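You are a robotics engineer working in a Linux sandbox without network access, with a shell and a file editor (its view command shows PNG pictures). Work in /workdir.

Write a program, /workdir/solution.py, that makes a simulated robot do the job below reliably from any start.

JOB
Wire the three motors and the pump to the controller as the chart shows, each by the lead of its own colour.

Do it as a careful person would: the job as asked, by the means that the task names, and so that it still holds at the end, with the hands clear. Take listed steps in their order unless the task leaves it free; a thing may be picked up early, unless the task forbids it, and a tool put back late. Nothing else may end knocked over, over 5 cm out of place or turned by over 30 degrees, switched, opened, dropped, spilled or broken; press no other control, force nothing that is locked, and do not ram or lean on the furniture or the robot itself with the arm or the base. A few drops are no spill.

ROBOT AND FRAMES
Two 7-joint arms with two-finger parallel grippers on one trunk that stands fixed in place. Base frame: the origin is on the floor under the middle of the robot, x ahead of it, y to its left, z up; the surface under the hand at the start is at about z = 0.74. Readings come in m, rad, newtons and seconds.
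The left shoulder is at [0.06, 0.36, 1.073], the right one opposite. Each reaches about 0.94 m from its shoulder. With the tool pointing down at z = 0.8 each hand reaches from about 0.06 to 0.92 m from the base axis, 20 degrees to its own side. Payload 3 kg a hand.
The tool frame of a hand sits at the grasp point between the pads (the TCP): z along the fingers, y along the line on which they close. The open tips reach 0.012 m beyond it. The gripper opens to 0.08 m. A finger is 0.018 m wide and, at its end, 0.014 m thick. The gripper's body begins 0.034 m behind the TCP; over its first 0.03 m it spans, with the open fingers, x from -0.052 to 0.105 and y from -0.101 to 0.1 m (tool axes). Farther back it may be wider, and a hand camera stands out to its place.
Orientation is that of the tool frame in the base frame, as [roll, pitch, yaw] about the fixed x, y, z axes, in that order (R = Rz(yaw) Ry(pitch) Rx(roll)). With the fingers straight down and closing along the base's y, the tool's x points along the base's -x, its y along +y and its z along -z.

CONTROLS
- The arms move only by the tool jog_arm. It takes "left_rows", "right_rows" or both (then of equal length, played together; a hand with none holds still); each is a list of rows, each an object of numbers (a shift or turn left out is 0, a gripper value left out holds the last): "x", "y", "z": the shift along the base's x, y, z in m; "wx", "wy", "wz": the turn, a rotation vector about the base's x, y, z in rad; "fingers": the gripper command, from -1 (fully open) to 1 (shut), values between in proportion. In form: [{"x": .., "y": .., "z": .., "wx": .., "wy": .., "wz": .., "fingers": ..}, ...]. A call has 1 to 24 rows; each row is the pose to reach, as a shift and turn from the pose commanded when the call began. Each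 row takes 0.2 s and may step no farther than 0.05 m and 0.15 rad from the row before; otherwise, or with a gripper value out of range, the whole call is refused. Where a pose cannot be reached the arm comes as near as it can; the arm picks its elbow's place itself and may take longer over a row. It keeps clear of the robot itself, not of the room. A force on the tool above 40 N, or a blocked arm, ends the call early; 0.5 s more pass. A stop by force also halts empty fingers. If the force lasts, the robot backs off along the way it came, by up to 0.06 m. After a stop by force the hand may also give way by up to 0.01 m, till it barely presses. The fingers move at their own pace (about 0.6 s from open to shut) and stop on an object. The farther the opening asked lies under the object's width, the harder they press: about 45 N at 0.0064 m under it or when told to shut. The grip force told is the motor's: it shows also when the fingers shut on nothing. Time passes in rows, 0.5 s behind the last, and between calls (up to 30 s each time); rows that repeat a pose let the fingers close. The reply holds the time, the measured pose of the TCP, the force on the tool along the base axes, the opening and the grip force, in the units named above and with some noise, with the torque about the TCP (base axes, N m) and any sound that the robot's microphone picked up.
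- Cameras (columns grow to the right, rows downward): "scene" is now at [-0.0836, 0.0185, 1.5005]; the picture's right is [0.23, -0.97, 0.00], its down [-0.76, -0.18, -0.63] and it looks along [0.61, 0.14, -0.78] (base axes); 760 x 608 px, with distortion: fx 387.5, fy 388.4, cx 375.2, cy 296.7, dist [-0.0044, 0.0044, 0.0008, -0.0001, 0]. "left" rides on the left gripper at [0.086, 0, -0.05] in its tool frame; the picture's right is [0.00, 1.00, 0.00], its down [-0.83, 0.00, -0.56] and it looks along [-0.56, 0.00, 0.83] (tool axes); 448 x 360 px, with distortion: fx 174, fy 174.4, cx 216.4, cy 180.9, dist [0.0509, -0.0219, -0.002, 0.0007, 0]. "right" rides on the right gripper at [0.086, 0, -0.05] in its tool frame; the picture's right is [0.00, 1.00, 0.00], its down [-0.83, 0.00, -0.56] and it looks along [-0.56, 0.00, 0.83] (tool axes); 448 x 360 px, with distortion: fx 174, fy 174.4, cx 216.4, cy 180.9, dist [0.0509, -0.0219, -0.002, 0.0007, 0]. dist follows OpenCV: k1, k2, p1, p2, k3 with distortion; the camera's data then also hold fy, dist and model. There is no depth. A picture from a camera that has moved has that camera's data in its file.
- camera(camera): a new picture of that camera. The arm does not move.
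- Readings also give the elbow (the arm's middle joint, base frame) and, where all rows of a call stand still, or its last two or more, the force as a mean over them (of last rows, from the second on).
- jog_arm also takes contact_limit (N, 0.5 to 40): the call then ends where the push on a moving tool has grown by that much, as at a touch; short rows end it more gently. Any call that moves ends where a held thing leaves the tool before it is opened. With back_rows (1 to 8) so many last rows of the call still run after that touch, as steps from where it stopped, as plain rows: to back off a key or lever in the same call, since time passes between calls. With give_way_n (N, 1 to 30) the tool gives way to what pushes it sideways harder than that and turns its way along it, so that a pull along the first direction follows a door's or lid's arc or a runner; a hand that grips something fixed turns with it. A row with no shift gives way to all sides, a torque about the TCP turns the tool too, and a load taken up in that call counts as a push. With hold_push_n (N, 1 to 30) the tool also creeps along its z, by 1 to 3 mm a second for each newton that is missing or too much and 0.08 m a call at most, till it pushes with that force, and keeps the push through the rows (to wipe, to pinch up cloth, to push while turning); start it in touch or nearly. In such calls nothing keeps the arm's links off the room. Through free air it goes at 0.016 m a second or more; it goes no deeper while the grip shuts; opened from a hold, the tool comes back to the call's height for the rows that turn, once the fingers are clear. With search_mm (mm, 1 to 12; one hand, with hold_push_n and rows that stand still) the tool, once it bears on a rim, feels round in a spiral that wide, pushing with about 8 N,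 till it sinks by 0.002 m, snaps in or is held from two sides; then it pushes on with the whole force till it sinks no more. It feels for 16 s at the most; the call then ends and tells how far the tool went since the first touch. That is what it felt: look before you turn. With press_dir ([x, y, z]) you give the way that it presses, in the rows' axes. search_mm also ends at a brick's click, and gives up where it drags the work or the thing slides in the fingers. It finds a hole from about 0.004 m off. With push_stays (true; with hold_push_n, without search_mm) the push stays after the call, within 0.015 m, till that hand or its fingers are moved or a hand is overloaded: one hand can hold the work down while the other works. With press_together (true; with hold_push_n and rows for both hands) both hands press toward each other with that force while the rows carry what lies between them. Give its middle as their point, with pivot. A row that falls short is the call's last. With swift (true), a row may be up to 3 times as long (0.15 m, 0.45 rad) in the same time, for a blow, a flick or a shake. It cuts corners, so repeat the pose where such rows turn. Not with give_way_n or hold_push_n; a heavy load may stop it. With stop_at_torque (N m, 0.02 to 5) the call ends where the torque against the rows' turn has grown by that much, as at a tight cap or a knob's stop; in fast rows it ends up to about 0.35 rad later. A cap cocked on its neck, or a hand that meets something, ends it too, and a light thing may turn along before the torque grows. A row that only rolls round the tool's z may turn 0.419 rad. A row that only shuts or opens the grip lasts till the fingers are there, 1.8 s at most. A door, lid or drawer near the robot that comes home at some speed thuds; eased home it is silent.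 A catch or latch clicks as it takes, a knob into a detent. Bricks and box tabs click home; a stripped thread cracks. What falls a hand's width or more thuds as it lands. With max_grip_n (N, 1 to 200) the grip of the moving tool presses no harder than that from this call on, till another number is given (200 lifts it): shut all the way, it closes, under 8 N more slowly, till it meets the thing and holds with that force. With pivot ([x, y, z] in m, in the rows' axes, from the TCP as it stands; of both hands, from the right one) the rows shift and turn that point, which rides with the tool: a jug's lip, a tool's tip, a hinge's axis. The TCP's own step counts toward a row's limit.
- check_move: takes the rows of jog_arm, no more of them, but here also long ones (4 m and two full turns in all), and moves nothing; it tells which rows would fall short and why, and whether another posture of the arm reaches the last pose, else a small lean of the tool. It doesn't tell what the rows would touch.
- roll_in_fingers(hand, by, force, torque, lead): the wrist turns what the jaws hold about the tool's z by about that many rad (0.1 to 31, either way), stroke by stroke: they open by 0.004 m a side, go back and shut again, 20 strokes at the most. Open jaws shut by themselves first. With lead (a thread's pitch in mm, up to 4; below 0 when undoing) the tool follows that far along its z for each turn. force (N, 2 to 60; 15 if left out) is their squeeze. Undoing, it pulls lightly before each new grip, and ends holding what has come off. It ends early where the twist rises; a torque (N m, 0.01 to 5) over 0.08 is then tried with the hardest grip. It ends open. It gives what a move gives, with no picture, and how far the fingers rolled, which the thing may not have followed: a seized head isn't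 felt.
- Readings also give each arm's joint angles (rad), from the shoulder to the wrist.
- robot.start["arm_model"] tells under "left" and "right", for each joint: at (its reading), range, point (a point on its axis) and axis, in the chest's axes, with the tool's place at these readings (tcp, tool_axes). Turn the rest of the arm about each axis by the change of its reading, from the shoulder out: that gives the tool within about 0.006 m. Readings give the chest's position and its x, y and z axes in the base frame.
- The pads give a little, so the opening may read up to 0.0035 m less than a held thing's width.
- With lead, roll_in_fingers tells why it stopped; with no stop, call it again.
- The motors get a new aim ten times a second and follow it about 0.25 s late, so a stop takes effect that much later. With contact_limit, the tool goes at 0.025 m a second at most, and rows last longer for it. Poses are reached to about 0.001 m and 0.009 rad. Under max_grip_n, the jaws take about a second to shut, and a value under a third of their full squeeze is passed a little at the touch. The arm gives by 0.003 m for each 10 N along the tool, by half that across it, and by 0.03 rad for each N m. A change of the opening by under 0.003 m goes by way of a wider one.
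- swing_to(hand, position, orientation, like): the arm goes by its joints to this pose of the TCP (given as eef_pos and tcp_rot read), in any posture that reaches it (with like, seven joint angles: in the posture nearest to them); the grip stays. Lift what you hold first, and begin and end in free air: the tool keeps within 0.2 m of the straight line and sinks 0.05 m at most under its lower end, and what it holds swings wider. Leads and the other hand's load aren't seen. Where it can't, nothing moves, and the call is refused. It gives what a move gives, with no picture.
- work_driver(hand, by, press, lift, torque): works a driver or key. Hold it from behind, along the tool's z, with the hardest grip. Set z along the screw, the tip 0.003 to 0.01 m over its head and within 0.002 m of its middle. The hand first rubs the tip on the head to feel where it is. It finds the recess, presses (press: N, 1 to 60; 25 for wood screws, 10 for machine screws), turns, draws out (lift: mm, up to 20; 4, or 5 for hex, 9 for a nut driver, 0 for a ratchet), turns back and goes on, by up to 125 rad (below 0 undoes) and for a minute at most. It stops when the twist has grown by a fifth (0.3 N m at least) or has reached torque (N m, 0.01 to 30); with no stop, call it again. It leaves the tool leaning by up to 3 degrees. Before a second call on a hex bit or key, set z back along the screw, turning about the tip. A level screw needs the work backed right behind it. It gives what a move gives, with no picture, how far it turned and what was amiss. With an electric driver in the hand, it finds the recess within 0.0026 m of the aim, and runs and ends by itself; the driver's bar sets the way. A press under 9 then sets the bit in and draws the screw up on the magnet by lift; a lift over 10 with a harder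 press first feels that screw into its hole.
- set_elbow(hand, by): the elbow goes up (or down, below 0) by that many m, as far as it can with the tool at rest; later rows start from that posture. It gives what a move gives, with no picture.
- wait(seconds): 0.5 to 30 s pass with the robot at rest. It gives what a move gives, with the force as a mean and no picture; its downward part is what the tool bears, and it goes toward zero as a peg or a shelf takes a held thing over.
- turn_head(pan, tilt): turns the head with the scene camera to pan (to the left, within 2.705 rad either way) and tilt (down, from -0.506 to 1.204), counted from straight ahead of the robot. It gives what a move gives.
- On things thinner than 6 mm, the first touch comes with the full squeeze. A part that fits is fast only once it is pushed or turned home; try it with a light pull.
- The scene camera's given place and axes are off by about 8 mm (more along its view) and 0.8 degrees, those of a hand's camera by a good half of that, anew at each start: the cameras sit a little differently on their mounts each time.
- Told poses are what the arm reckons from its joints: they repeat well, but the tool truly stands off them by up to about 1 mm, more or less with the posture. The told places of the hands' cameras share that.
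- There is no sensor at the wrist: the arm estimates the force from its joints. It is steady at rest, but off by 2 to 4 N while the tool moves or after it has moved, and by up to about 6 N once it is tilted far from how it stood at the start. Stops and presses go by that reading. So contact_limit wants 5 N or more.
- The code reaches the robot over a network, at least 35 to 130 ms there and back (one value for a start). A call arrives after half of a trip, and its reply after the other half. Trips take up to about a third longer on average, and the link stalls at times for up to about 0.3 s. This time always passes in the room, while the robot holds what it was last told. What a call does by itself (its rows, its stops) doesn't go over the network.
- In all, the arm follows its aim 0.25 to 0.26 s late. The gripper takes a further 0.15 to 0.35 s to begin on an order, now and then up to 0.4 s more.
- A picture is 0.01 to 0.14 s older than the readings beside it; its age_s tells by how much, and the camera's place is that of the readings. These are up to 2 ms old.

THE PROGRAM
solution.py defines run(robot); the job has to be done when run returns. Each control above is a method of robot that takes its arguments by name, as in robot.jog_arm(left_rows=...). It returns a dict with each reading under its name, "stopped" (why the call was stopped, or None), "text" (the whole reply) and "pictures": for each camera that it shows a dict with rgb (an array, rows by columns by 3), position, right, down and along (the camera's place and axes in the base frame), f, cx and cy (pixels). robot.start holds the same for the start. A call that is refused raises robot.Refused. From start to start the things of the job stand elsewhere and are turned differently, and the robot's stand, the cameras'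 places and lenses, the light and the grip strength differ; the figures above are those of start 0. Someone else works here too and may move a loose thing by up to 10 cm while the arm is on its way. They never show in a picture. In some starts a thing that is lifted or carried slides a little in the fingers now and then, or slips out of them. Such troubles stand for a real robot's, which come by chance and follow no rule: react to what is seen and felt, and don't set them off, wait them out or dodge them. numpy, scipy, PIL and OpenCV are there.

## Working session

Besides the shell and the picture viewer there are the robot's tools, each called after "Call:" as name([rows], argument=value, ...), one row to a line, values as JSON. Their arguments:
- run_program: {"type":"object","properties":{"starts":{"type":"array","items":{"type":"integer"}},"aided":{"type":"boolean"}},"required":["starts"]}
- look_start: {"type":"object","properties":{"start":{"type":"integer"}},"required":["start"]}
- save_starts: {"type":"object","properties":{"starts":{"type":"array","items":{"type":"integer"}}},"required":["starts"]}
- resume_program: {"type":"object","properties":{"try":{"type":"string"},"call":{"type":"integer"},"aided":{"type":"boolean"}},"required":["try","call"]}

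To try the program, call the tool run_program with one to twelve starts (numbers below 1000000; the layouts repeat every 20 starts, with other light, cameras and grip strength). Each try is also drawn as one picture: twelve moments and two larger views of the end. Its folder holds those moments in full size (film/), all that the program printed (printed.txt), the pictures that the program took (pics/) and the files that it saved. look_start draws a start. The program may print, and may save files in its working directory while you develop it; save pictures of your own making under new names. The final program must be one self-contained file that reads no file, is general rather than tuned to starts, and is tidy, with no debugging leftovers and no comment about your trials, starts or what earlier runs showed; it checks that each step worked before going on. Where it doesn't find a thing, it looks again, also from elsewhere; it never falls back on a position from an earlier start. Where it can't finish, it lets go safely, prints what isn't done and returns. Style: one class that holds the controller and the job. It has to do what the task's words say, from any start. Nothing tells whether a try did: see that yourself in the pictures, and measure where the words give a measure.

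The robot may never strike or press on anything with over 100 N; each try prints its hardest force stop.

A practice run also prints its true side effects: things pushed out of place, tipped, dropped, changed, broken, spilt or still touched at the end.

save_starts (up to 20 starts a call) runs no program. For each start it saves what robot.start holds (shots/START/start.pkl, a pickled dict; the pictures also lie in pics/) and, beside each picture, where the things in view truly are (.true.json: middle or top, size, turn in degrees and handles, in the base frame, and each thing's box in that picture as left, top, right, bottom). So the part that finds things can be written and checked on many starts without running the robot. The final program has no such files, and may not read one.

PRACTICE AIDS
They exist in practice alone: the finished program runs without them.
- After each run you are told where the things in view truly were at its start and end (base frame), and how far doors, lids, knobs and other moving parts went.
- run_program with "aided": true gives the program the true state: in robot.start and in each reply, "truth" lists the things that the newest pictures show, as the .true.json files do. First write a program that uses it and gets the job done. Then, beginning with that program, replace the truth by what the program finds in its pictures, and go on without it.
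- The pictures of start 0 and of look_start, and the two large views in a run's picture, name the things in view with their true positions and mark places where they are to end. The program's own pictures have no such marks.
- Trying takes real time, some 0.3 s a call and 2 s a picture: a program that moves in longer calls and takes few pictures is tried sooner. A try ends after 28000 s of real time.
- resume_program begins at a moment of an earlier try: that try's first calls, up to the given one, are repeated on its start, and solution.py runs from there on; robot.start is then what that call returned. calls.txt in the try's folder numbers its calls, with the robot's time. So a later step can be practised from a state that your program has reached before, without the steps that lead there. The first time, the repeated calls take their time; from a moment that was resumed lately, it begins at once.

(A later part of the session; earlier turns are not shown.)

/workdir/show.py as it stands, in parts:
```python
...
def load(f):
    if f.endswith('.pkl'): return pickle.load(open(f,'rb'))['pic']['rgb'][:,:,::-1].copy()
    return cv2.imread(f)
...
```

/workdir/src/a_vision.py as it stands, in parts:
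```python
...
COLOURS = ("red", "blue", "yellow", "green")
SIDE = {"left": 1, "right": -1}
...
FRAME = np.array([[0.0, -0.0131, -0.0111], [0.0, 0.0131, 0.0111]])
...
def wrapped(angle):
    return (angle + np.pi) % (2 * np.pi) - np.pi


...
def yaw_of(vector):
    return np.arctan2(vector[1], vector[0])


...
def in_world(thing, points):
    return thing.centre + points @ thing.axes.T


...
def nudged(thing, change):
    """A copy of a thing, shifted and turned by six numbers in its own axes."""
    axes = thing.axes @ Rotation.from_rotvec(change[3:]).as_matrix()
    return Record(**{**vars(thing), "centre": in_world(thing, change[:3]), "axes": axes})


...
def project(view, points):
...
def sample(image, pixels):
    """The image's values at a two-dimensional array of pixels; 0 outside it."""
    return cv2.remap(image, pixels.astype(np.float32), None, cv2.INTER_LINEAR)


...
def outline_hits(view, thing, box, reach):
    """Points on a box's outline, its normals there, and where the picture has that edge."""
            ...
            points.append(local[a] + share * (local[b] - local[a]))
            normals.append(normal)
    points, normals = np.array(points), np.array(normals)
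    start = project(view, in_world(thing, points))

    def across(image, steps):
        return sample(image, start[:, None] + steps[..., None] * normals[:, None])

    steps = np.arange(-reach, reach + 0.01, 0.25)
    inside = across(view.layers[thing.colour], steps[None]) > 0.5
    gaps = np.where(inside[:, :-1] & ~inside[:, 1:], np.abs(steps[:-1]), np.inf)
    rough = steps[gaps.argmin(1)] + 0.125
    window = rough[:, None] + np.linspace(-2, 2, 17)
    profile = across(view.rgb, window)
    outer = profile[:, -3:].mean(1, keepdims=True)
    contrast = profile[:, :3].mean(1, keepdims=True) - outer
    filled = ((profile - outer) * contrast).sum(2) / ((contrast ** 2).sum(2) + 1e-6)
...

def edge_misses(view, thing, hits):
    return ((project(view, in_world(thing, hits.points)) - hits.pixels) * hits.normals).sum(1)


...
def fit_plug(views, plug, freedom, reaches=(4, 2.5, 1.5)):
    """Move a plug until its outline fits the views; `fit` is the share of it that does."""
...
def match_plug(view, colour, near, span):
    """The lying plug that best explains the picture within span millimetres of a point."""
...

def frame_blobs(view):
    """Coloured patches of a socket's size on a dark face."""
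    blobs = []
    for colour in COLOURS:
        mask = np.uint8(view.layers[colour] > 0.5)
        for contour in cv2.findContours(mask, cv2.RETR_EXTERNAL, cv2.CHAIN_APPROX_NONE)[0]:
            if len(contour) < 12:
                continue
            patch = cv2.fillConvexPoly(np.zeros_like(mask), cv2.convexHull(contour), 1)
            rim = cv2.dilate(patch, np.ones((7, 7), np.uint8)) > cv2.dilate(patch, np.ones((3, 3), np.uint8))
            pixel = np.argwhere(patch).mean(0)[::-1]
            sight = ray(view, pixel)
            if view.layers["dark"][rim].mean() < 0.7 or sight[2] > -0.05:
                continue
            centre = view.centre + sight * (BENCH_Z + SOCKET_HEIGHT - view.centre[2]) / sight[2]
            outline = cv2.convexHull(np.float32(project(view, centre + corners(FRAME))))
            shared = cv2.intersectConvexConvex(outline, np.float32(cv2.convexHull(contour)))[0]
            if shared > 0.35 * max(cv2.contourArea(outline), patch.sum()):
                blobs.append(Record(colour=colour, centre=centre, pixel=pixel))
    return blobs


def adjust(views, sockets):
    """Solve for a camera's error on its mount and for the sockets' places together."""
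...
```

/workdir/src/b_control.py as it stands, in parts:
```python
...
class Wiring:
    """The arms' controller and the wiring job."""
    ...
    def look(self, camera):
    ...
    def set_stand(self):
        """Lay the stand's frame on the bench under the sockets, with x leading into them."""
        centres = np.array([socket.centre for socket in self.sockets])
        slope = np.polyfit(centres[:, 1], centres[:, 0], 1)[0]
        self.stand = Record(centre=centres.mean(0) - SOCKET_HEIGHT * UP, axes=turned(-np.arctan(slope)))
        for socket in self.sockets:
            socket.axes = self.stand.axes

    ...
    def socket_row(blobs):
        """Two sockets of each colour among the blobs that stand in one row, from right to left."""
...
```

View /workdir/v/z.png

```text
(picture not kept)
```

```bash
cd /workdir && cat > off.py <<'EOF'
import glob,json,pickle,sys,os,time
exec(open('src/a_vision.py').read()+open('src/b_control.py').read()+(open('src/c_job.py').read() if os.path.exists('src/c_job.py') else ''))
np.set_printoptions(precision=4,suppress=True,linewidth=200)
def loadpic(f):
    p=json.load(open(f[:-4]+'.json')); p['rgb']=cv2.imread(f)[:,:,::-1].copy(); return p
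class Fake:
    def __init__(s): s.start=pickle.load(open('shots/0/start.pkl','rb')); s.pic=None
    def camera(s,camera): return {'pictures':{camera:s.pic}}
def fake():
    return Wiring(Fake())
def view_of(w,f,cam=None):
    w.robot.pic=loadpic(f) if isinstance(f,str) else f
    return w.look(cam or f[:-4].split('_')[-1])
def files(run,cam): return sorted(glob.glob(f'runs/{run}/pics/*_{cam}.png'),key=lambda f:int(os.path.basename(f).split('_')[0]))
def mont(ims,nc,name='v/z.png'):
    H=max(i.shape[0] for i in ims);W=max(i.shape[1] for i in ims);nr=(len(ims)+nc-1)//nc
    o=np.zeros((H*nr,W*nc,3),np.uint8)
    for k,i in enumerate(ims): o[k//nc*H:k//nc*H+i.shape[0],k%nc*W:k%nc*W+i.shape[1]]=i
    cv2.imwrite(name,o)
def bgr(v,g=1.3): return np.uint8(np.clip(v.rgb[...,::-1]*255*g,0,255)).copy()
def layimg(v):
    L=v.layers;C=dict(red=(0,0,255),blue=(255,0,0),green=(0,200,0),yellow=(0,230,230),pale=(255,255,255),dark=(90,0,90),wood=(60,80,100))
    return np.uint8(np.clip(sum(L[k][...,None]*np.array(c) for k,c in C.items()),0,255))
EOF
cat > t4.py <<'EOF'
from off import *
run=sys.argv[1]
w=fake()
L=files(run,'left');R=files(run,'right')
bl=frame_blobs(view_of(w,L[1]))+frame_blobs(view_of(w,R[1]))
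w.sockets=w.socket_row(bl); print([(b.colour,b.centre) for b in bl]); w.set_stand()
print([(b.colour,b.centre) for b in w.sockets])
V=[view_of(w,f) for f in R[2:8]]
for v in V: print([(b.colour[0],b.centre[:2]) for b in frame_blobs(v)])
t=time.time();m,c,s=adjust(V,w.sockets);print(m,np.array(c),s,time.time()-t)
mont([layimg(v) for v in V],3)
EOF
python3 t4.py 008_start6
```

```text
[('red', array([0.7993, 0.3065, 0.785 ])), ('red', array([0.7853, 0.021 , 0.785 ])), ('blue', array([0.7931, 0.1889, 0.785 ])), ('blue', array([ 0.7828, -0.0528,  0.785 ])), ('yellow', array([0.7879, 0.057 , 0.785 ])), ('yellow', array([ 0.776 , -0.1761,  0.785 ])), ('green', array([ 0.7846, -0.0167,  0.785 ])), ('green', array([ 0.7731, -0.2848,  0.785 ])), ('red', array([0.8016, 0.3142, 0.785 ])), ('red', array([0.7932, 0.0304, 0.785 ])), ('blue', array([0.7985, 0.1989, 0.785 ])), ('blue', array([ 0.791 , -0.0432,  0.785 ])), ('yellow', array([0.794 , 0.0672, 0.785 ])), ('yellow', array([ 0.7868, -0.1705,  0.785 ])), ('green', array([ 0.7935, -0.0061,  0.785 ])), ('green', array([ 0.7845, -0.2785,  0.785 ]))]
[('green', array([ 0.7788, -0.2816,  0.785 ])), ('yellow', array([ 0.7814, -0.1733,  0.785 ])), ('blue', array([ 0.7869, -0.048 ,  0.785 ])), ('green', array([ 0.789 , -0.0114,  0.785 ])), ('red', array([0.7892, 0.0257, 0.785 ])), ('yellow', array([0.7909, 0.0621, 0.785 ])), ('blue', array([0.7958, 0.1939, 0.785 ])), ('red', array([0.8005, 0.3104, 0.785 ]))]
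[('r', array([0.787 , 0.0258])), ('b', array([ 0.7864, -0.0467])), ('y', array([ 0.7846, -0.1723])), ('g', array([ 0.783 , -0.2801])), ('g', array([ 0.7873, -0.0102]))]
[('r', array([ 0.7129, -0.2075])), ('b', array([ 0.7917, -0.0394])), ('y', array([0.7955, 0.0774])), ('y', array([ 0.7874, -0.1698])), ('g', array([ 0.793 , -0.0011])), ('g', array([ 0.7836, -0.2789]))]
[('r', array([0.7853, 0.0296])), ('b', array([ 0.7843, -0.0418])), ('y', array([0.7859, 0.0665])), ('y', array([ 0.7826, -0.1644])), ('g', array([ 0.7853, -0.0055])), ('g', array([ 0.6012, -0.0754]))]
[('r', array([0.7876, 0.0264])), ('b', array([ 0.786 , -0.0446])), ('b', array([0.7929, 0.1932])), ('y', array([ 0.7814, -0.1631])), ('y', array([0.7869, 0.0618])), ('g', array([ 0.7859, -0.0087]))]
[('r', array([0.7825, 0.0265])), ('b', array([ 0.7817, -0.0431])), ('b', array([0.7841, 0.1858])), ('y', array([ 0.7805, -0.1632])), ('y', array([0.7828, 0.0621])), ('g', array([ 0.7817, -0.0082]))]
[('r', array([0.7817, 0.0248])), ('b', array([ 0.7814, -0.0459])), ('y', array([ 0.7817, -0.1674])), ('y', array([0.7819, 0.0603])), ('g', array([ 0.7819, -0.0104]))]
[ 0.002  -0.0016 -0.0045  0.0014  0.0012 -0.01  ] [[ 0.7804 -0.2772  0.7853]
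 [ 0.7767 -0.1701  0.7863]
 [ 0.7813 -0.0416  0.7852]
 [ 0.7808 -0.006   0.7853]
 [ 0.7795  0.0298  0.7858]
 [ 0.7805  0.0646  0.7852]
 [ 0.7799  0.1896  0.7853]
 [ 0.8005  0.3104  0.785 ]] [2, 1, 6, 6, 2, 4, 2, 0] 1.4609978199005127
```

View /workdir/v/z.png

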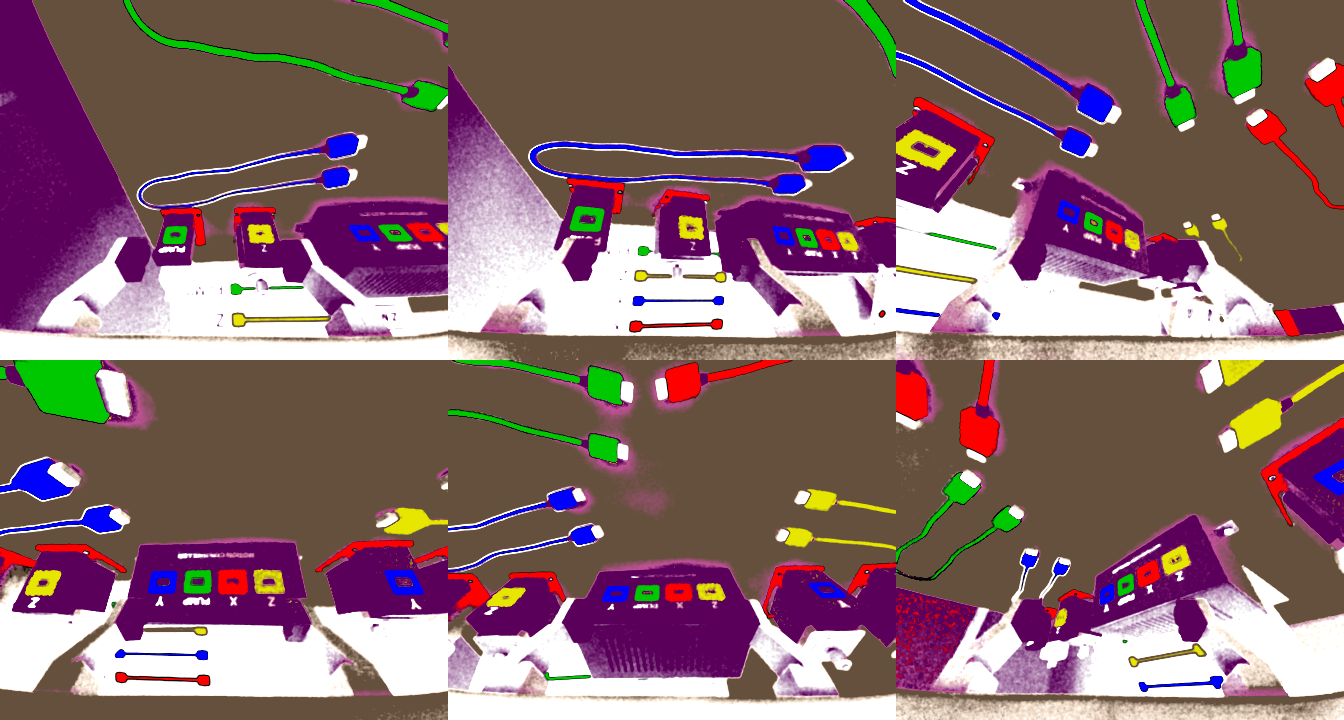

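```bash
cd /workdir && python3 - <<'EOF'
s=open('src/a_vision.py').read()
old=s[s.index("    steps = np.arange(-reach, reach + 0.01, 0.25)"):s.index("def edge_misses")]
new='''    steps = np.arange(-reach, reach + 1.5, 0.25)
    inside = across(view.layers[thing.colour], steps[None]) > 0.5
    gaps = np.where(inside[:, :-1] & ~inside[:, 1:], np.abs(steps[:-1] - 0.5), np.inf)
    offsets = steps[gaps.argmin(1)] - 0.25
    for _ in range(3):
        window = offsets[:, None] + np.linspace(-2, 2, 17)
        profile = across(view.rgb, window)
        outer = profile[:, -3:].mean(1, keepdims=True)
        contrast = profile[:, :3].mean(1, keepdims=True) - outer
        filled = ((profile - outer) * contrast).sum(2) / ((contrast ** 2).sum(2) + 1e-6)
        offsets = offsets + 4.25 * (np.clip(filled, 0, 1).mean(1) - 0.5)
    hits = start + offsets[:, None] * normals
    found = np.isfinite(gaps.min(1)) & (np.abs(offsets) < reach)
    found &= across(view.layers["seen"], window).min(1) > 0.99
    return Record(points=points[found], normals=normals[found], pixels=hits[found], tried=len(found))


'''
s=s.replace(old,new)
open('src/a_vision.py','w').write(s)
EOF
cat > t4.py <<'EOF'
from off import *
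for run in sys.argv[1:]:
    w=fake()
    L=files(run,'left');R=files(run,'right')
    bl=frame_blobs(view_of(w,L[1]))+frame_blobs(view_of(w,R[1]))
    w.sockets=w.socket_row(bl); w.set_stand()
    print(run)
    for a,b in ((2,8),(8,14),(14,20),(2,20)):
        if b>len(R) or ('12' in run and b>8): continue
        V=[view_of(w,f) for f in R[a:b]]
        t=time.time();m,c,s=adjust(V,w.sockets);c=np.array(c)*1e3;c0=c[2:6].mean(0)
        print((m*1e3).round(1),c0.round(1),' '.join('%.1f,%.1f,%.1f'%tuple(x) for x in (c-c0)[:6]),s,round(time.time()-t,1))
        if (a,b)==(2,8):
            out={}
            for v in V:
                v=nudged(v,m)
                for k,cc in zip(w.sockets,c/1e3):
                    k=Record(colour=k.colour,axes=k.axes,centre=cc)
                    h=outline_hits(v,k,FRAME,2)
                    if len(h.points)>.6*h.tried: out.setdefault(k.colour,[]).extend(edge_misses(v,k,h))
            print('   ',{k:(round(np.mean(x),2),round(np.std(x),2)) for k,x in out.items()})
EOF
python3 t4.py 008_start{6,7,11,12,15,19}
```

```text
008_start6
[ 4.  -1.8 -6.8  3.9 -8.7 -7.3] [780.9  11.5 785.1] -0.0,-290.0,0.1 0.5,-179.9,-0.1 0.3,-53.8,0.0 0.3,-18.0,-0.2 -0.3,18.0,0.1 -0.3,53.8,0.1 [2, 5, 6, 6, 4, 4, 2, 0] 1.3
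    {'green': (np.float64(-0.15), np.float64(0.32)), 'yellow': (np.float64(-0.17), np.float64(0.32)), 'blue': (np.float64(-0.2), np.float64(0.32)), 'red': (np.float64(-0.31), np.float64(0.45))}
[ 3.8 -3.1 -6.3 -0.5 -7.7 -6.7] [781.   11.5 784.5] -0.1,-289.9,0.0 0.2,-180.1,-0.1 0.2,-54.0,-0.1 0.1,-18.0,-0.0 -0.1,18.0,0.1 -0.2,53.9,0.0 [2, 4, 6, 6, 6, 4, 3, 0] 1.4
[ 3.5 -1.7 -6.   5.5 -6.5 -8.3] [780.7  11.2 784.5] 1.9,-289.4,-0.2 1.0,-179.2,-0.2 0.4,-53.6,0.0 0.1,-17.8,-0.0 -0.2,17.9,0.1 -0.3,53.5,-0.0 [2, 6, 6, 4, 4, 4, 2, 0] 1.3
[ 3.8 -2.1 -6.7  3.5 -7.8 -7. ] [780.9  11.4 784.8] 0.1,-289.9,0.1 0.4,-179.9,-0.1 0.2,-53.9,0.0 0.2,-17.9,-0.1 -0.2,18.0,0.0 -0.2,53.8,0.0 [6, 15, 18, 16, 14, 12, 7, 0] 3.8
008_start7
[ -1.6   1.7   2.7 -12.1  -2.5  -5.1] [678.3  60.1 785.4] -0.3,-289.7,0.5 0.7,-179.4,-0.2 0.3,-53.8,-0.1 0.2,-18.0,-0.1 -0.3,17.9,0.1 -0.2,53.9,0.1 [2, 5, 6, 6, 4, 4, 2, 0] 1.1
    {'green': (np.float64(-0.14), np.float64(0.15)), 'yellow': (np.float64(-0.25), np.float64(0.22)), 'blue': (np.float64(-0.21), np.float64(0.21)), 'red': (np.float64(-0.35), np.float64(0.26))}
[ -1.8   1.6   2.6 -13.5  -1.1  -5. ] [678.4  60.3 785.7] 0.2,-289.7,0.0 1.4,-179.8,-0.5 0.4,-53.8,-0.2 0.1,-17.9,-0.0 -0.2,17.9,0.1 -0.3,53.8,0.1 [2, 4, 5, 6, 6, 4, 3, 0] 1.4
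[ -1.3   1.6   2.9 -13.4  -2.2  -3.8] [678.3  60.1 785.4] -0.0,-289.5,0.0 0.6,-179.1,-0.4 0.2,-53.8,-0.1 0.0,-17.9,0.0 -0.3,17.9,0.2 0.1,53.8,-0.1 [2, 6, 6, 4, 4, 3, 2, 0] 1.2
[ -1.3   1.4   2.4 -13.3  -3.6  -4.2] [678.4  60.2 785.4] 0.2,-289.9,0.1 0.4,-179.7,-0.2 0.2,-53.9,-0.1 0.1,-18.0,-0.0 -0.2,17.9,0.1 -0.1,53.9,-0.0 [6, 15, 17, 16, 14, 11, 7, 0] 3.5
008_start11
[ 0.1  2.1  2.1 -7.3 -0.9 -1.7] [579.1 109.9 785. ] -0.0,-289.1,0.0 0.9,-179.2,-0.6 0.2,-53.7,-0.1 0.2,-17.9,-0.1 -0.2,17.9,0.0 -0.2,53.6,0.1 [2, 5, 6, 6, 4, 4, 2, 0] 1.0
    {'green': (np.float64(-0.14), np.float64(0.17)), 'yellow': (np.float64(-0.21), np.float64(0.18)), 'blue': (np.float64(-0.13), np.float64(0.23)), 'red': (np.float64(-0.28), np.float64(0.26))}
[ 0.   1.5  1.7 -7.8 -1.1 -1.8] [578.9 110.1 784.5] -0.4,-289.4,0.2 1.0,-179.9,-0.3 0.1,-53.7,-0.1 0.1,-18.0,0.0 -0.1,17.9,0.1 -0.2,53.8,0.0 [2, 4, 4, 6, 6, 4, 3, 0] 1.2
[-0.   2.   1.2 -8.8 -1.  -2.7] [578.6 109.7 785.7] 0.0,-289.5,0.2 0.9,-179.3,-0.2 0.3,-53.7,-0.1 0.1,-17.8,0.0 -0.2,17.9,0.1 -0.2,53.7,-0.1 [2, 6, 6, 4, 4, 3, 2, 0] 1.1
[ 0.3  1.7  1.4 -8.1 -2.2 -1.7] [578.9 109.9 785. ] 0.1,-289.5,0.0 0.6,-179.7,-0.2 0.1,-53.8,-0.0 0.1,-17.9,-0.0 -0.1,17.9,0.0 -0.1,53.8,-0.0 [6, 15, 16, 16, 14, 11, 7, 0] 3.3
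008_start12
[  1.2  -3.   -4.4  -8.7  -2.5 -11.1] [578.8   9.1 785.5] -1.2,-289.3,0.3 -0.3,-179.6,-0.0 -0.2,-54.0,-0.0 -0.1,-18.0,0.0 0.1,18.0,-0.1 0.2,54.0,0.0 [2, 5, 6, 6, 4, 4, 2, 0] 1.0
    {'green': (np.float64(-0.03), np.float64(0.16)), 'yellow': (np.float64(-0.1), np.float64(0.17)), 'blue': (np.float64(-0.09), np.float64(0.17)), 'red': (np.float64(-0.17), np.float64(0.16))}
008_start15
[-1.  -1.9  3.2 -7.1  7.9  2. ] [678.7 109.  784.8] 0.1,-289.6,-0.0 0.4,-179.5,-0.1 0.1,-53.9,-0.0 0.1,-18.0,0.0 -0.1,18.0,0.0 -0.0,53.9,0.0 [2, 5, 6, 6, 4, 4, 2, 0] 1.2
    {'green': (np.float64(-0.13), np.float64(0.17)), 'yellow': (np.float64(-0.22), np.float64(0.21)), 'blue': (np.float64(-0.15), np.float64(0.19)), 'red': (np.float64(-0.28), np.float64(0.18))}
[-0.9 -1.9  2.8 -8.8  7.6  2.3] [678.9 109.3 785.4] -1.1,-289.4,0.4 0.4,-180.0,-0.1 0.1,-53.9,-0.0 0.0,-18.0,0.0 -0.0,18.0,0.0 -0.1,54.0,-0.0 [2, 4, 6, 6, 6, 4, 3, 0] 1.3
[-0.4 -2.   3.1 -7.9  7.2  2.1] [678.7 109.5 785. ] -1.1,-289.7,0.6 0.1,-179.6,-0.0 -0.0,-54.0,0.0 0.1,-18.0,-0.1 -0.1,18.0,0.1 0.0,54.0,-0.0 [2, 6, 6, 4, 4, 4, 2, 0] 1.1
[-0.6 -2.2  2.9 -8.3  6.6  2.5] [678.8 109.3 785. ] -0.4,-289.7,0.2 0.0,-179.8,-0.0 -0.0,-54.0,0.0 0.0,-18.0,-0.0 -0.0,18.0,0.0 -0.0,54.0,-0.0 [6, 15, 18, 16, 14, 12, 7, 0] 3.3
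008_start19
[ 3.8 -2.  -0.3 -0.1 -5.8 -1. ] [678.3  10.5 784.8] -0.6,-289.8,0.4 0.5,-179.6,-0.0 0.1,-53.8,-0.0 0.1,-18.0,-0.0 -0.1,18.0,0.0 -0.0,53.8,0.0 [2, 5, 6, 6, 4, 4, 2, 0] 1.2
    {'green': (np.float64(-0.11), np.float64(0.15)), 'yellow': (np.float64(-0.2), np.float64(0.18)), 'blue': (np.float64(-0.13), np.float64(0.17)), 'red': (np.float64(-0.24), np.float64(0.18))}
[ 3.3 -2.6 -0.2 -3.6 -4.3  0.2] [678.3  10.2 785.1] -0.8,-289.6,-0.1 0.7,-179.9,-0.5 0.1,-53.9,-0.1 0.0,-18.0,-0.0 -0.1,17.9,0.1 0.0,53.9,0.0 [2, 4, 6, 6, 6, 4, 3, 0] 1.1
[ 3.6 -1.9 -0.3 -2.9 -4.3 -0.4] [678.2  10.3 785.6] -0.1,-289.8,-0.1 0.7,-179.4,-0.5 0.2,-53.7,-0.1 0.1,-17.9,-0.0 -0.2,17.9,0.1 -0.1,53.7,0.0 [2, 6, 6, 5, 4, 4, 2, 0] 1.1
[ 3.6 -2.3 -0.4 -2.6 -5.2 -0.2] [678.3  10.3 785.2] -0.3,-289.8,-0.0 0.4,-179.7,-0.3 0.1,-53.9,-0.0 0.1,-18.0,-0.0 -0.1,17.9,0.0 -0.0,53.9,0.0 [6, 15, 18, 17, 14, 12, 7, 0] 3.0
```

```bash
cd /workdir && python3 - <<'EOF'
s=open('src/a_vision.py').read()
s=s.replace('''def frame_blobs(view):''','''def find_plugs(view, grid):
    """The plugs that lie within a millimetre grid of points at their height."""
    pixels, plugs = project(view, grid), []
    for colour in COLOURS:
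        mask = np.uint8(sample(view.layers[colour], pixels) > 0.5)
        thickness = cv2.distanceTransform(np.pad(mask, 1), cv2.DIST_L2, 5)[1:-1, 1:-1].copy()
        for _ in range(5):
            _, thickest, _, (column, row) = cv2.minMaxLoc(thickness)
            if thickest < 4.2:
                break
            cv2.circle(thickness, (column, row), 15, 0, -1)
            plugs.append(match_plug(view, colour, grid[row, column], 10))
    return plugs


def frame_blobs(view):''')
open('src/a_vision.py','w').write(s)
EOF
cat > t5.py <<'EOF'
from off import *
st=pickle.load(open('shots/0/start.pkl','rb'))
for h in SIDE: print([j['range'] for j in st['arm_model'][h]['joints']] if 'joints' in st['arm_model'][h] else st['arm_model'][h])
D=pickle.load(open('runs/008_start12/data.pkl','rb'))
w=fake();w.balance=D['balance'];w.sockets=D['sockets'];w.stand=D['stand']
for h in SIDE:
    V=[view_of(w,f) for f in files('008_start12',h)[2:8]]
    m,c,s=adjust(V,w.sockets);w.mount[h]=m;print(h,m,np.array(c)[2:6].mean(0),s)
grid=in_world(w.stand,np.stack(np.meshgrid(np.arange(-.3,0,.001),np.arange(-.4,.5,.001),[.007],indexing='ij'),-1)[:,:,0])
ims=[]
for tag,h,p,T in D['views']:
    v=view_of(w,p,h);t=time.time();P=find_plugs(v,grid);t=time.time()-t
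    im=cv2.resize(bgr(v),None,fx=1,fy=1);o=[]
    for q in P:
        tt=[x for x in T if 'plug' in x['name'] and x['name'][0]==q.colour[0]]
        e=min(tt,key=lambda x:np.linalg.norm(x['centre']-q.centre)) if tt else None
        t1=time.time();f=fit_plug([v],q,[.004,.004,0,0,0,.2]);t1=time.time()-t1
        d=lambda q:'%.1f,%.1f,%.0f'%(*((q.centre-e['centre'])[:2]*1e3),np.degrees(wrapped(yaw_of(q.axes[:,0])-np.radians(e['yaw']+90)))) if e else ''
        o.append('%s %.2f [%s] %.2f [%s]'%(q.colour[0],q.score,d(q),f.fit,d(f)))
    print(tag,h,round(t,2),round(t1,2),' | '.join(o))
    ims.append(im)
mont(ims,3)
EOF
python3 t5.py
```

```text
{'at': [0.0857, -0.56426, 0.09425, 2.51293, 0.05411, 1.19119, 0.14539], 'range': [[-2.86234, 2.86234], [-1.72788, 1.72788], [-2.86234, 2.86234], [0.10472, 3.03687], [-2.86234, 2.86234], [-0.57596, 3.12414], [-3.64774, 2.07694]], 'point': [[0.06, 0.36, 0.0], [0.06, 0.36, 0.0], [-0.1084, 0.3745, 0.267], [-0.0399, 0.3608, 0.3109], [0.3426, 0.3003, 0.2452], [0.3426, 0.3003, 0.2452], [0.4297, 0.2876, 0.1383]], 'axis': [[0.0, 0.0, -1.0], [0.0855, 0.9963, 0.0], [0.5329, -0.0458, -0.845], [0.1643, 0.9851, 0.0503], [-0.9191, 0.1344, 0.3704], [0.1447, 0.9895, 0.0], [-0.0002, 0.0, 1.0]], 'slides': [False, False, False, False, False, False, False], 'tcp': [0.4297, 0.2876, 0.0383], 'tool_axes': [[-1.0, -0.0003, -0.0002], [-0.0002, 1.0, 0.0], [0.0002, 0.0, -1.0]]}
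{'at': [0.53774, -0.25412, 0.16825, 2.38272, 0.04765, 1.01089, 0.67823], 'range': [[-2.86234, 2.86234], [-1.72788, 1.72788], [-2.86234, 2.86234], [0.10472, 3.03687], [-2.86234, 2.86234], [-0.57596, 3.12414], [-3.64774, 2.07694]], 'point': [[0.06, -0.36, 0.0], [0.06, -0.36, 0.0], [-0.0082, -0.4007, 0.3059], [0.0523, -0.3485, 0.3263], [0.338, -0.1149, 0.1918], [0.338, -0.1149, 0.1918], [0.4067, -0.0601, 0.0848]], 'axis': [[0.0, 0.0, 1.0], [-0.5122, 0.8589, 0.0], [-0.2159, -0.1287, 0.9679], [-0.6442, 0.7637, -0.0421], [0.6615, 0.5287, -0.5318], [-0.6252, 0.7804, -0.0018], [0.0005, -0.002, -1.0]], 'slides': [False, False, False, False, False, False, False], 'tcp': [0.4068, -0.0603, -0.0152], 'tool_axes': [[-1.0, 0.0027, -0.0005], [0.0027, 1.0, -0.002], [0.0005, -0.002, -1.0]]}
left [-0.0008 -0.0006 -0.0056 -0.002   0.0028  0.0029] [0.5804 0.0112 0.7845] [0, 2, 4, 4, 6, 6, 5, 2]
right [ 0.0012 -0.003  -0.0044 -0.0087 -0.0024 -0.0111] [0.5788 0.0091 0.7855] [2, 5, 6, 6, 4, 4, 2, 0]
over left 0.59 0.03 r 1.48 [0.5,0.8,0] 0.94 [0.4,0.8,-1] | r 1.45 [0.5,0.8,0] 0.95 [0.4,0.9,0] | r 0.58 [-118.5,195.8,90] 0.13 [-117.3,193.4,85] | b 1.30 [0.6,1.8,-2] 0.66 [0.1,3.4,3] | b 1.33 [0.6,1.8,-2] 0.60 [0.8,3.0,4] | y 1.34 [0.6,0.8,4] 0.48 [0.5,-0.2,9] | y 1.37 [0.6,1.8,4] 0.75 [0.7,-0.8,1] | g 1.30 [1.6,1.8,-3] 0.69 [1.0,2.8,3] | g 1.40 [0.6,0.8,-3] 0.69 [0.7,1.9,4]
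over left 0.5 0.02 r 1.17 [1.5,-1.2,0] 0.56 [0.8,-0.6,-4] | r 1.22 [1.5,-0.2,0] 0.70 [1.5,-1.4,-2] | b 1.50 [0.6,0.8,-2] 0.74 [2.2,2.2,-3] | b 1.33 [0.6,0.8,-2] 0.43 [1.8,1.6,8] | y 1.26 [0.6,-0.2,-6] 0.67 [0.8,-1.0,-5] | y 1.26 [1.6,0.8,4] 0.63 [1.1,-0.2,-4] | g 1.44 [1.6,-1.2,-3] 0.81 [1.0,-0.3,-1] | g 1.49 [1.6,0.8,-3] 0.82 [1.4,0.6,-2]
nadir left 0.72 0.02 r 1.47 [0.5,-0.2,0] 0.77 [0.6,0.3,2] | r 1.51 [0.5,-0.2,0] 0.77 [0.4,-0.2,-0] | b 1.20 [-0.4,1.8,-2] 0.57 [-0.3,3.5,8] | b 1.11 [-1.4,1.8,-12] 0.48 [-0.2,4.2,2] | b 1.23 [-0.4,1.8,-2] 0.57 [-0.3,3.5,8] | b 1.15 [0.6,0.8,-2] 0.44 [0.0,3.6,9] | y 1.22 [-0.4,0.8,4] 0.68 [-0.9,2.2,3] | y 1.27 [0.6,1.8,4] 0.68 [-0.5,2.8,2] | y 1.21 [-0.4,1.8,4] 0.68 [-1.0,2.2,3] | g 1.13 [0.6,0.8,-3] 0.48 [-0.2,2.6,4] | g 1.00 [-0.4,1.8,-3] 0.25 [0.0,3.6,-1] | g 0.80 [-1.4,-3.2,-13] 0.22 [-0.4,-4.8,-9]
hover left 1.1 0.02 r 1.35 [-0.5,1.8,0] 0.58 [0.4,2.8,-6] | r 1.41 [0.5,0.8,0] 0.72 [-0.5,2.3,0] | r 0.64 [164.5,4.8,-100] 0.12 [166.2,5.2,-104] | r 0.60 [162.5,34.8,-170] 0.12 [161.8,34.0,-166] | r 0.68 [175.5,42.8,-170] 0.07 [175.9,43.0,-179] | b 0.99 [0.6,1.8,-2] 0.39 [-0.5,6.8,2] | b 1.11 [0.6,0.8,-2] 0.52 [-0.6,7.2,-4] | b 1.02 [0.6,1.8,-2] 0.39 [-0.5,6.8,2] | b 1.14 [-0.4,2.8,-2] 0.46 [-0.9,8.0,-4] | b 0.82 [-3.4,11.8,-2] 0.42 [-1.7,9.5,0] | y 0.88 [-0.4,2.8,4] 0.71 [-1.4,3.3,7] | y 0.84 [3.6,-13.2,24] 0.17 [6.9,-15.2,20] | y 0.91 [-0.4,2.8,4] 0.71 [-1.4,3.3,7] | y 0.68 [2.6,-4.2,4] 0.71 [-1.3,3.0,6] | y 0.83 [0.6,3.8,24] 0.31 [1.9,4.3,25] | g 1.14 [1.6,1.8,7] 0.47 [-0.9,4.4,5] | g 0.58 [-0.4,-13.2,-23] 0.25 [-2.0,-9.6,-18] | g 1.17 [1.6,0.8,7] 0.47 [-0.9,4.3,5]
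nadir left 0.4 0.02 b 1.24 [0.6,1.8,-2] 0.56 [0.3,3.6,4] | b 1.21 [0.6,1.8,-2] 0.59 [0.9,3.2,5] | y 1.46 [0.6,0.8,4] 0.75 [-0.3,-0.0,-2] | y 1.44 [0.6,1.8,4] 0.79 [0.5,0.5,-0] | g 1.39 [0.6,1.8,-3] 0.54 [1.1,2.9,-2] | g 1.38 [0.6,1.8,-3] 0.68 [0.6,2.1,2]
hover left 0.6 0.02 r 1.35 [0.5,-0.2,0] 0.50 [1.2,-0.4,1] | r 0.71 [-1.5,-2.2,10] 0.39 [0.0,1.2,0] | b 1.24 [0.6,2.8,-2] 0.52 [-0.0,4.8,1] | b 0.97 [0.6,1.8,-2] 0.50 [0.0,4.4,7] | b 1.28 [0.6,1.8,-2] 0.55 [0.2,4.6,-1] | b 1.02 [0.6,1.8,-2] 0.50 [0.0,4.4,7] | y 1.35 [0.6,0.8,4] 0.67 [-0.8,2.1,2] | y 1.35 [0.6,1.8,-6] 0.72 [0.1,3.2,-1] | g 1.12 [0.6,0.8,-3] 0.40 [0.4,3.4,2] | g 0.98 [2.6,-7.2,7] 0.54 [2.5,-10.5,-1]
over right 0.46 0.01 r 1.25 [-0.5,-0.2,0] 0.64 [-0.6,-0.4,-2] | r 1.11 [0.5,-1.2,0] 0.51 [-0.5,-0.3,-2] | b 1.51 [-0.4,-0.2,-2] 0.71 [0.2,-0.3,-3] | b 1.38 [-0.4,-1.2,-2] 0.61 [0.7,-1.2,-10] | y 1.20 [-0.4,-1.2,4] 0.76 [-0.6,-1.5,-4] | y 1.24 [-0.4,-0.2,4] 0.56 [-0.6,-0.9,-2] | g 1.53 [-0.4,-1.2,-3] 0.86 [0.3,-0.3,1] | g 1.50 [-0.4,-2.2,-3] 0.84 [-0.1,-1.5,-1]
over right 0.5 0.02 r 1.45 [-0.5,-1.2,0] 1.00 [-1.3,-1.3,-0] | r 1.47 [-1.5,-1.2,0] 1.00 [-1.4,-1.1,1] | b 1.39 [-1.4,-1.2,-2] 0.74 [-1.3,0.2,1] | b 1.36 [-1.4,-1.2,-2] 0.71 [-1.0,-0.1,2] | y 1.36 [-1.4,-1.2,4] 0.52 [-1.6,-1.4,5] | y 1.40 [-1.4,-0.2,4] 0.75 [-1.5,-0.3,1] | g 1.38 [-0.4,-1.2,-3] 0.69 [-0.8,-0.6,0] | g 1.33 [-0.4,-0.2,-3] 0.77 [-0.5,0.1,1]
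nadir right 0.6 0.02 r 1.18 [-0.5,-0.2,0] 0.70 [0.0,-2.0,-1] | r 1.18 [-0.5,-0.2,0] 0.60 [0.2,-1.9,-1] | r 0.90 [-3.5,6.8,0] 0.47 [-2.1,2.6,-2] | r 0.82 [-3.5,7.8,0] 0.47 [-2.5,3.7,-5] | b 1.44 [-1.4,0.8,-2] 0.52 [-0.1,-0.1,-0] | b 1.56 [-0.4,-0.2,-2] 0.85 [-0.6,0.5,-0] | y 1.03 [-1.4,0.8,4] 0.66 [-0.5,-1.3,2] | g 1.47 [-1.4,-0.2,-3] 0.67 [0.3,-0.5,3] | g 1.52 [-1.4,-1.2,-3] 0.78 [-0.2,-1.5,0]
hover right 0.8 0.02 r 0.75 [-116.5,161.8,160] 0.00 [-116.5,161.8,160] | r 1.14 [-0.5,-0.2,0] 0.59 [-0.4,-2.7,-1] | r 0.62 [-118.5,187.8,-60] 0.20 [-117.3,189.0,-62] | r 1.15 [-1.5,0.8,0] 0.68 [-0.6,-2.3,-1] | r 0.58 [-3.5,14.8,0] 0.31 [-3.6,6.5,-9] | b 1.35 [-1.4,-0.2,-2] 0.52 [-0.4,-1.2,1] | b 1.48 [-0.4,-0.2,-2] 0.75 [-1.2,-0.9,-0] | y 0.91 [-1.4,1.8,4] 0.56 [-0.8,-1.7,0] | y 0.28 [-15.5,219.8,4] 0.12 [-14.1,219.4,6] | y 0.58 [-22.5,206.8,94] 0.00 [-22.5,206.8,94] | y 0.63 [-2.4,13.8,4] 0.50 [-2.7,18.6,2] | g 1.32 [-0.4,-0.2,-3] 0.65 [-0.1,-1.3,1] | g 1.39 [-0.4,-1.2,-3] 0.68 [-0.4,-2.5,-2]
nadir right 0.7 0.03 r 1.20 [-0.5,-0.2,0] 0.70 [-0.9,-1.1,-5] | r 1.21 [-0.5,-0.2,0] 0.66 [-0.4,-1.3,-2] | r 0.76 [-82.5,127.8,160] 0.21 [-79.4,126.7,165] | r 0.75 [-82.5,127.8,160] 0.21 [-79.4,126.7,165] | r 0.91 [-2.5,5.8,0] 0.48 [-5.1,9.1,-7] | b 1.52 [-0.4,-0.2,-2] 0.78 [-0.8,-0.1,-0] | b 0.75 [-0.4,-0.2,-2] 0.41 [-0.7,-0.2,-0] | y 1.32 [-1.4,-1.2,4] 0.72 [-1.1,-1.5,-3] | y 1.16 [-0.4,-0.2,4] 0.61 [-1.0,-0.6,-2] | g 1.51 [-0.4,-1.2,-3] 0.67 [-0.6,-0.4,-1] | g 1.56 [-0.4,-0.2,-3] 0.79 [-0.7,1.9,-1]
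hover right 0.93 0.02 r 1.15 [-0.5,-0.2,0] 0.68 [-0.2,-2.5,-2] | r 1.07 [-0.5,-0.2,0] 0.59 [-0.3,-2.5,-3] | r 0.56 [-105.5,164.8,140] 0.10 [-105.6,164.7,140] | r 1.17 [-0.5,-0.2,0] 0.68 [-0.2,-2.5,-2] | r 0.74 [-3.5,9.8,0] 0.43 [-3.8,6.0,-8] | b 1.48 [-0.4,-0.2,-2] 0.45 [-1.4,0.3,-1] | b 1.55 [-0.4,-0.2,-2] 0.75 [-0.8,-0.3,-1] | y 1.03 [-0.4,1.8,-116] 0.30 [-0.2,0.2,-113] | y 0.70 [-7.4,7.8,-46] 0.10 [-6.3,7.7,-38] | y 0.26 [-16.5,222.8,4] 0.12 [-18.0,222.8,1] | y 0.22 [-31.5,213.8,-36] 0.08 [-29.2,212.0,-28] | y 1.10 [-0.4,-0.2,-6] 0.55 [-1.0,-1.9,-7] | g 1.47 [-0.4,-1.2,-3] 0.58 [-0.5,-0.2,-3] | g 1.46 [-0.4,-0.2,-3] 0.77 [-0.3,-0.5,-1]
```

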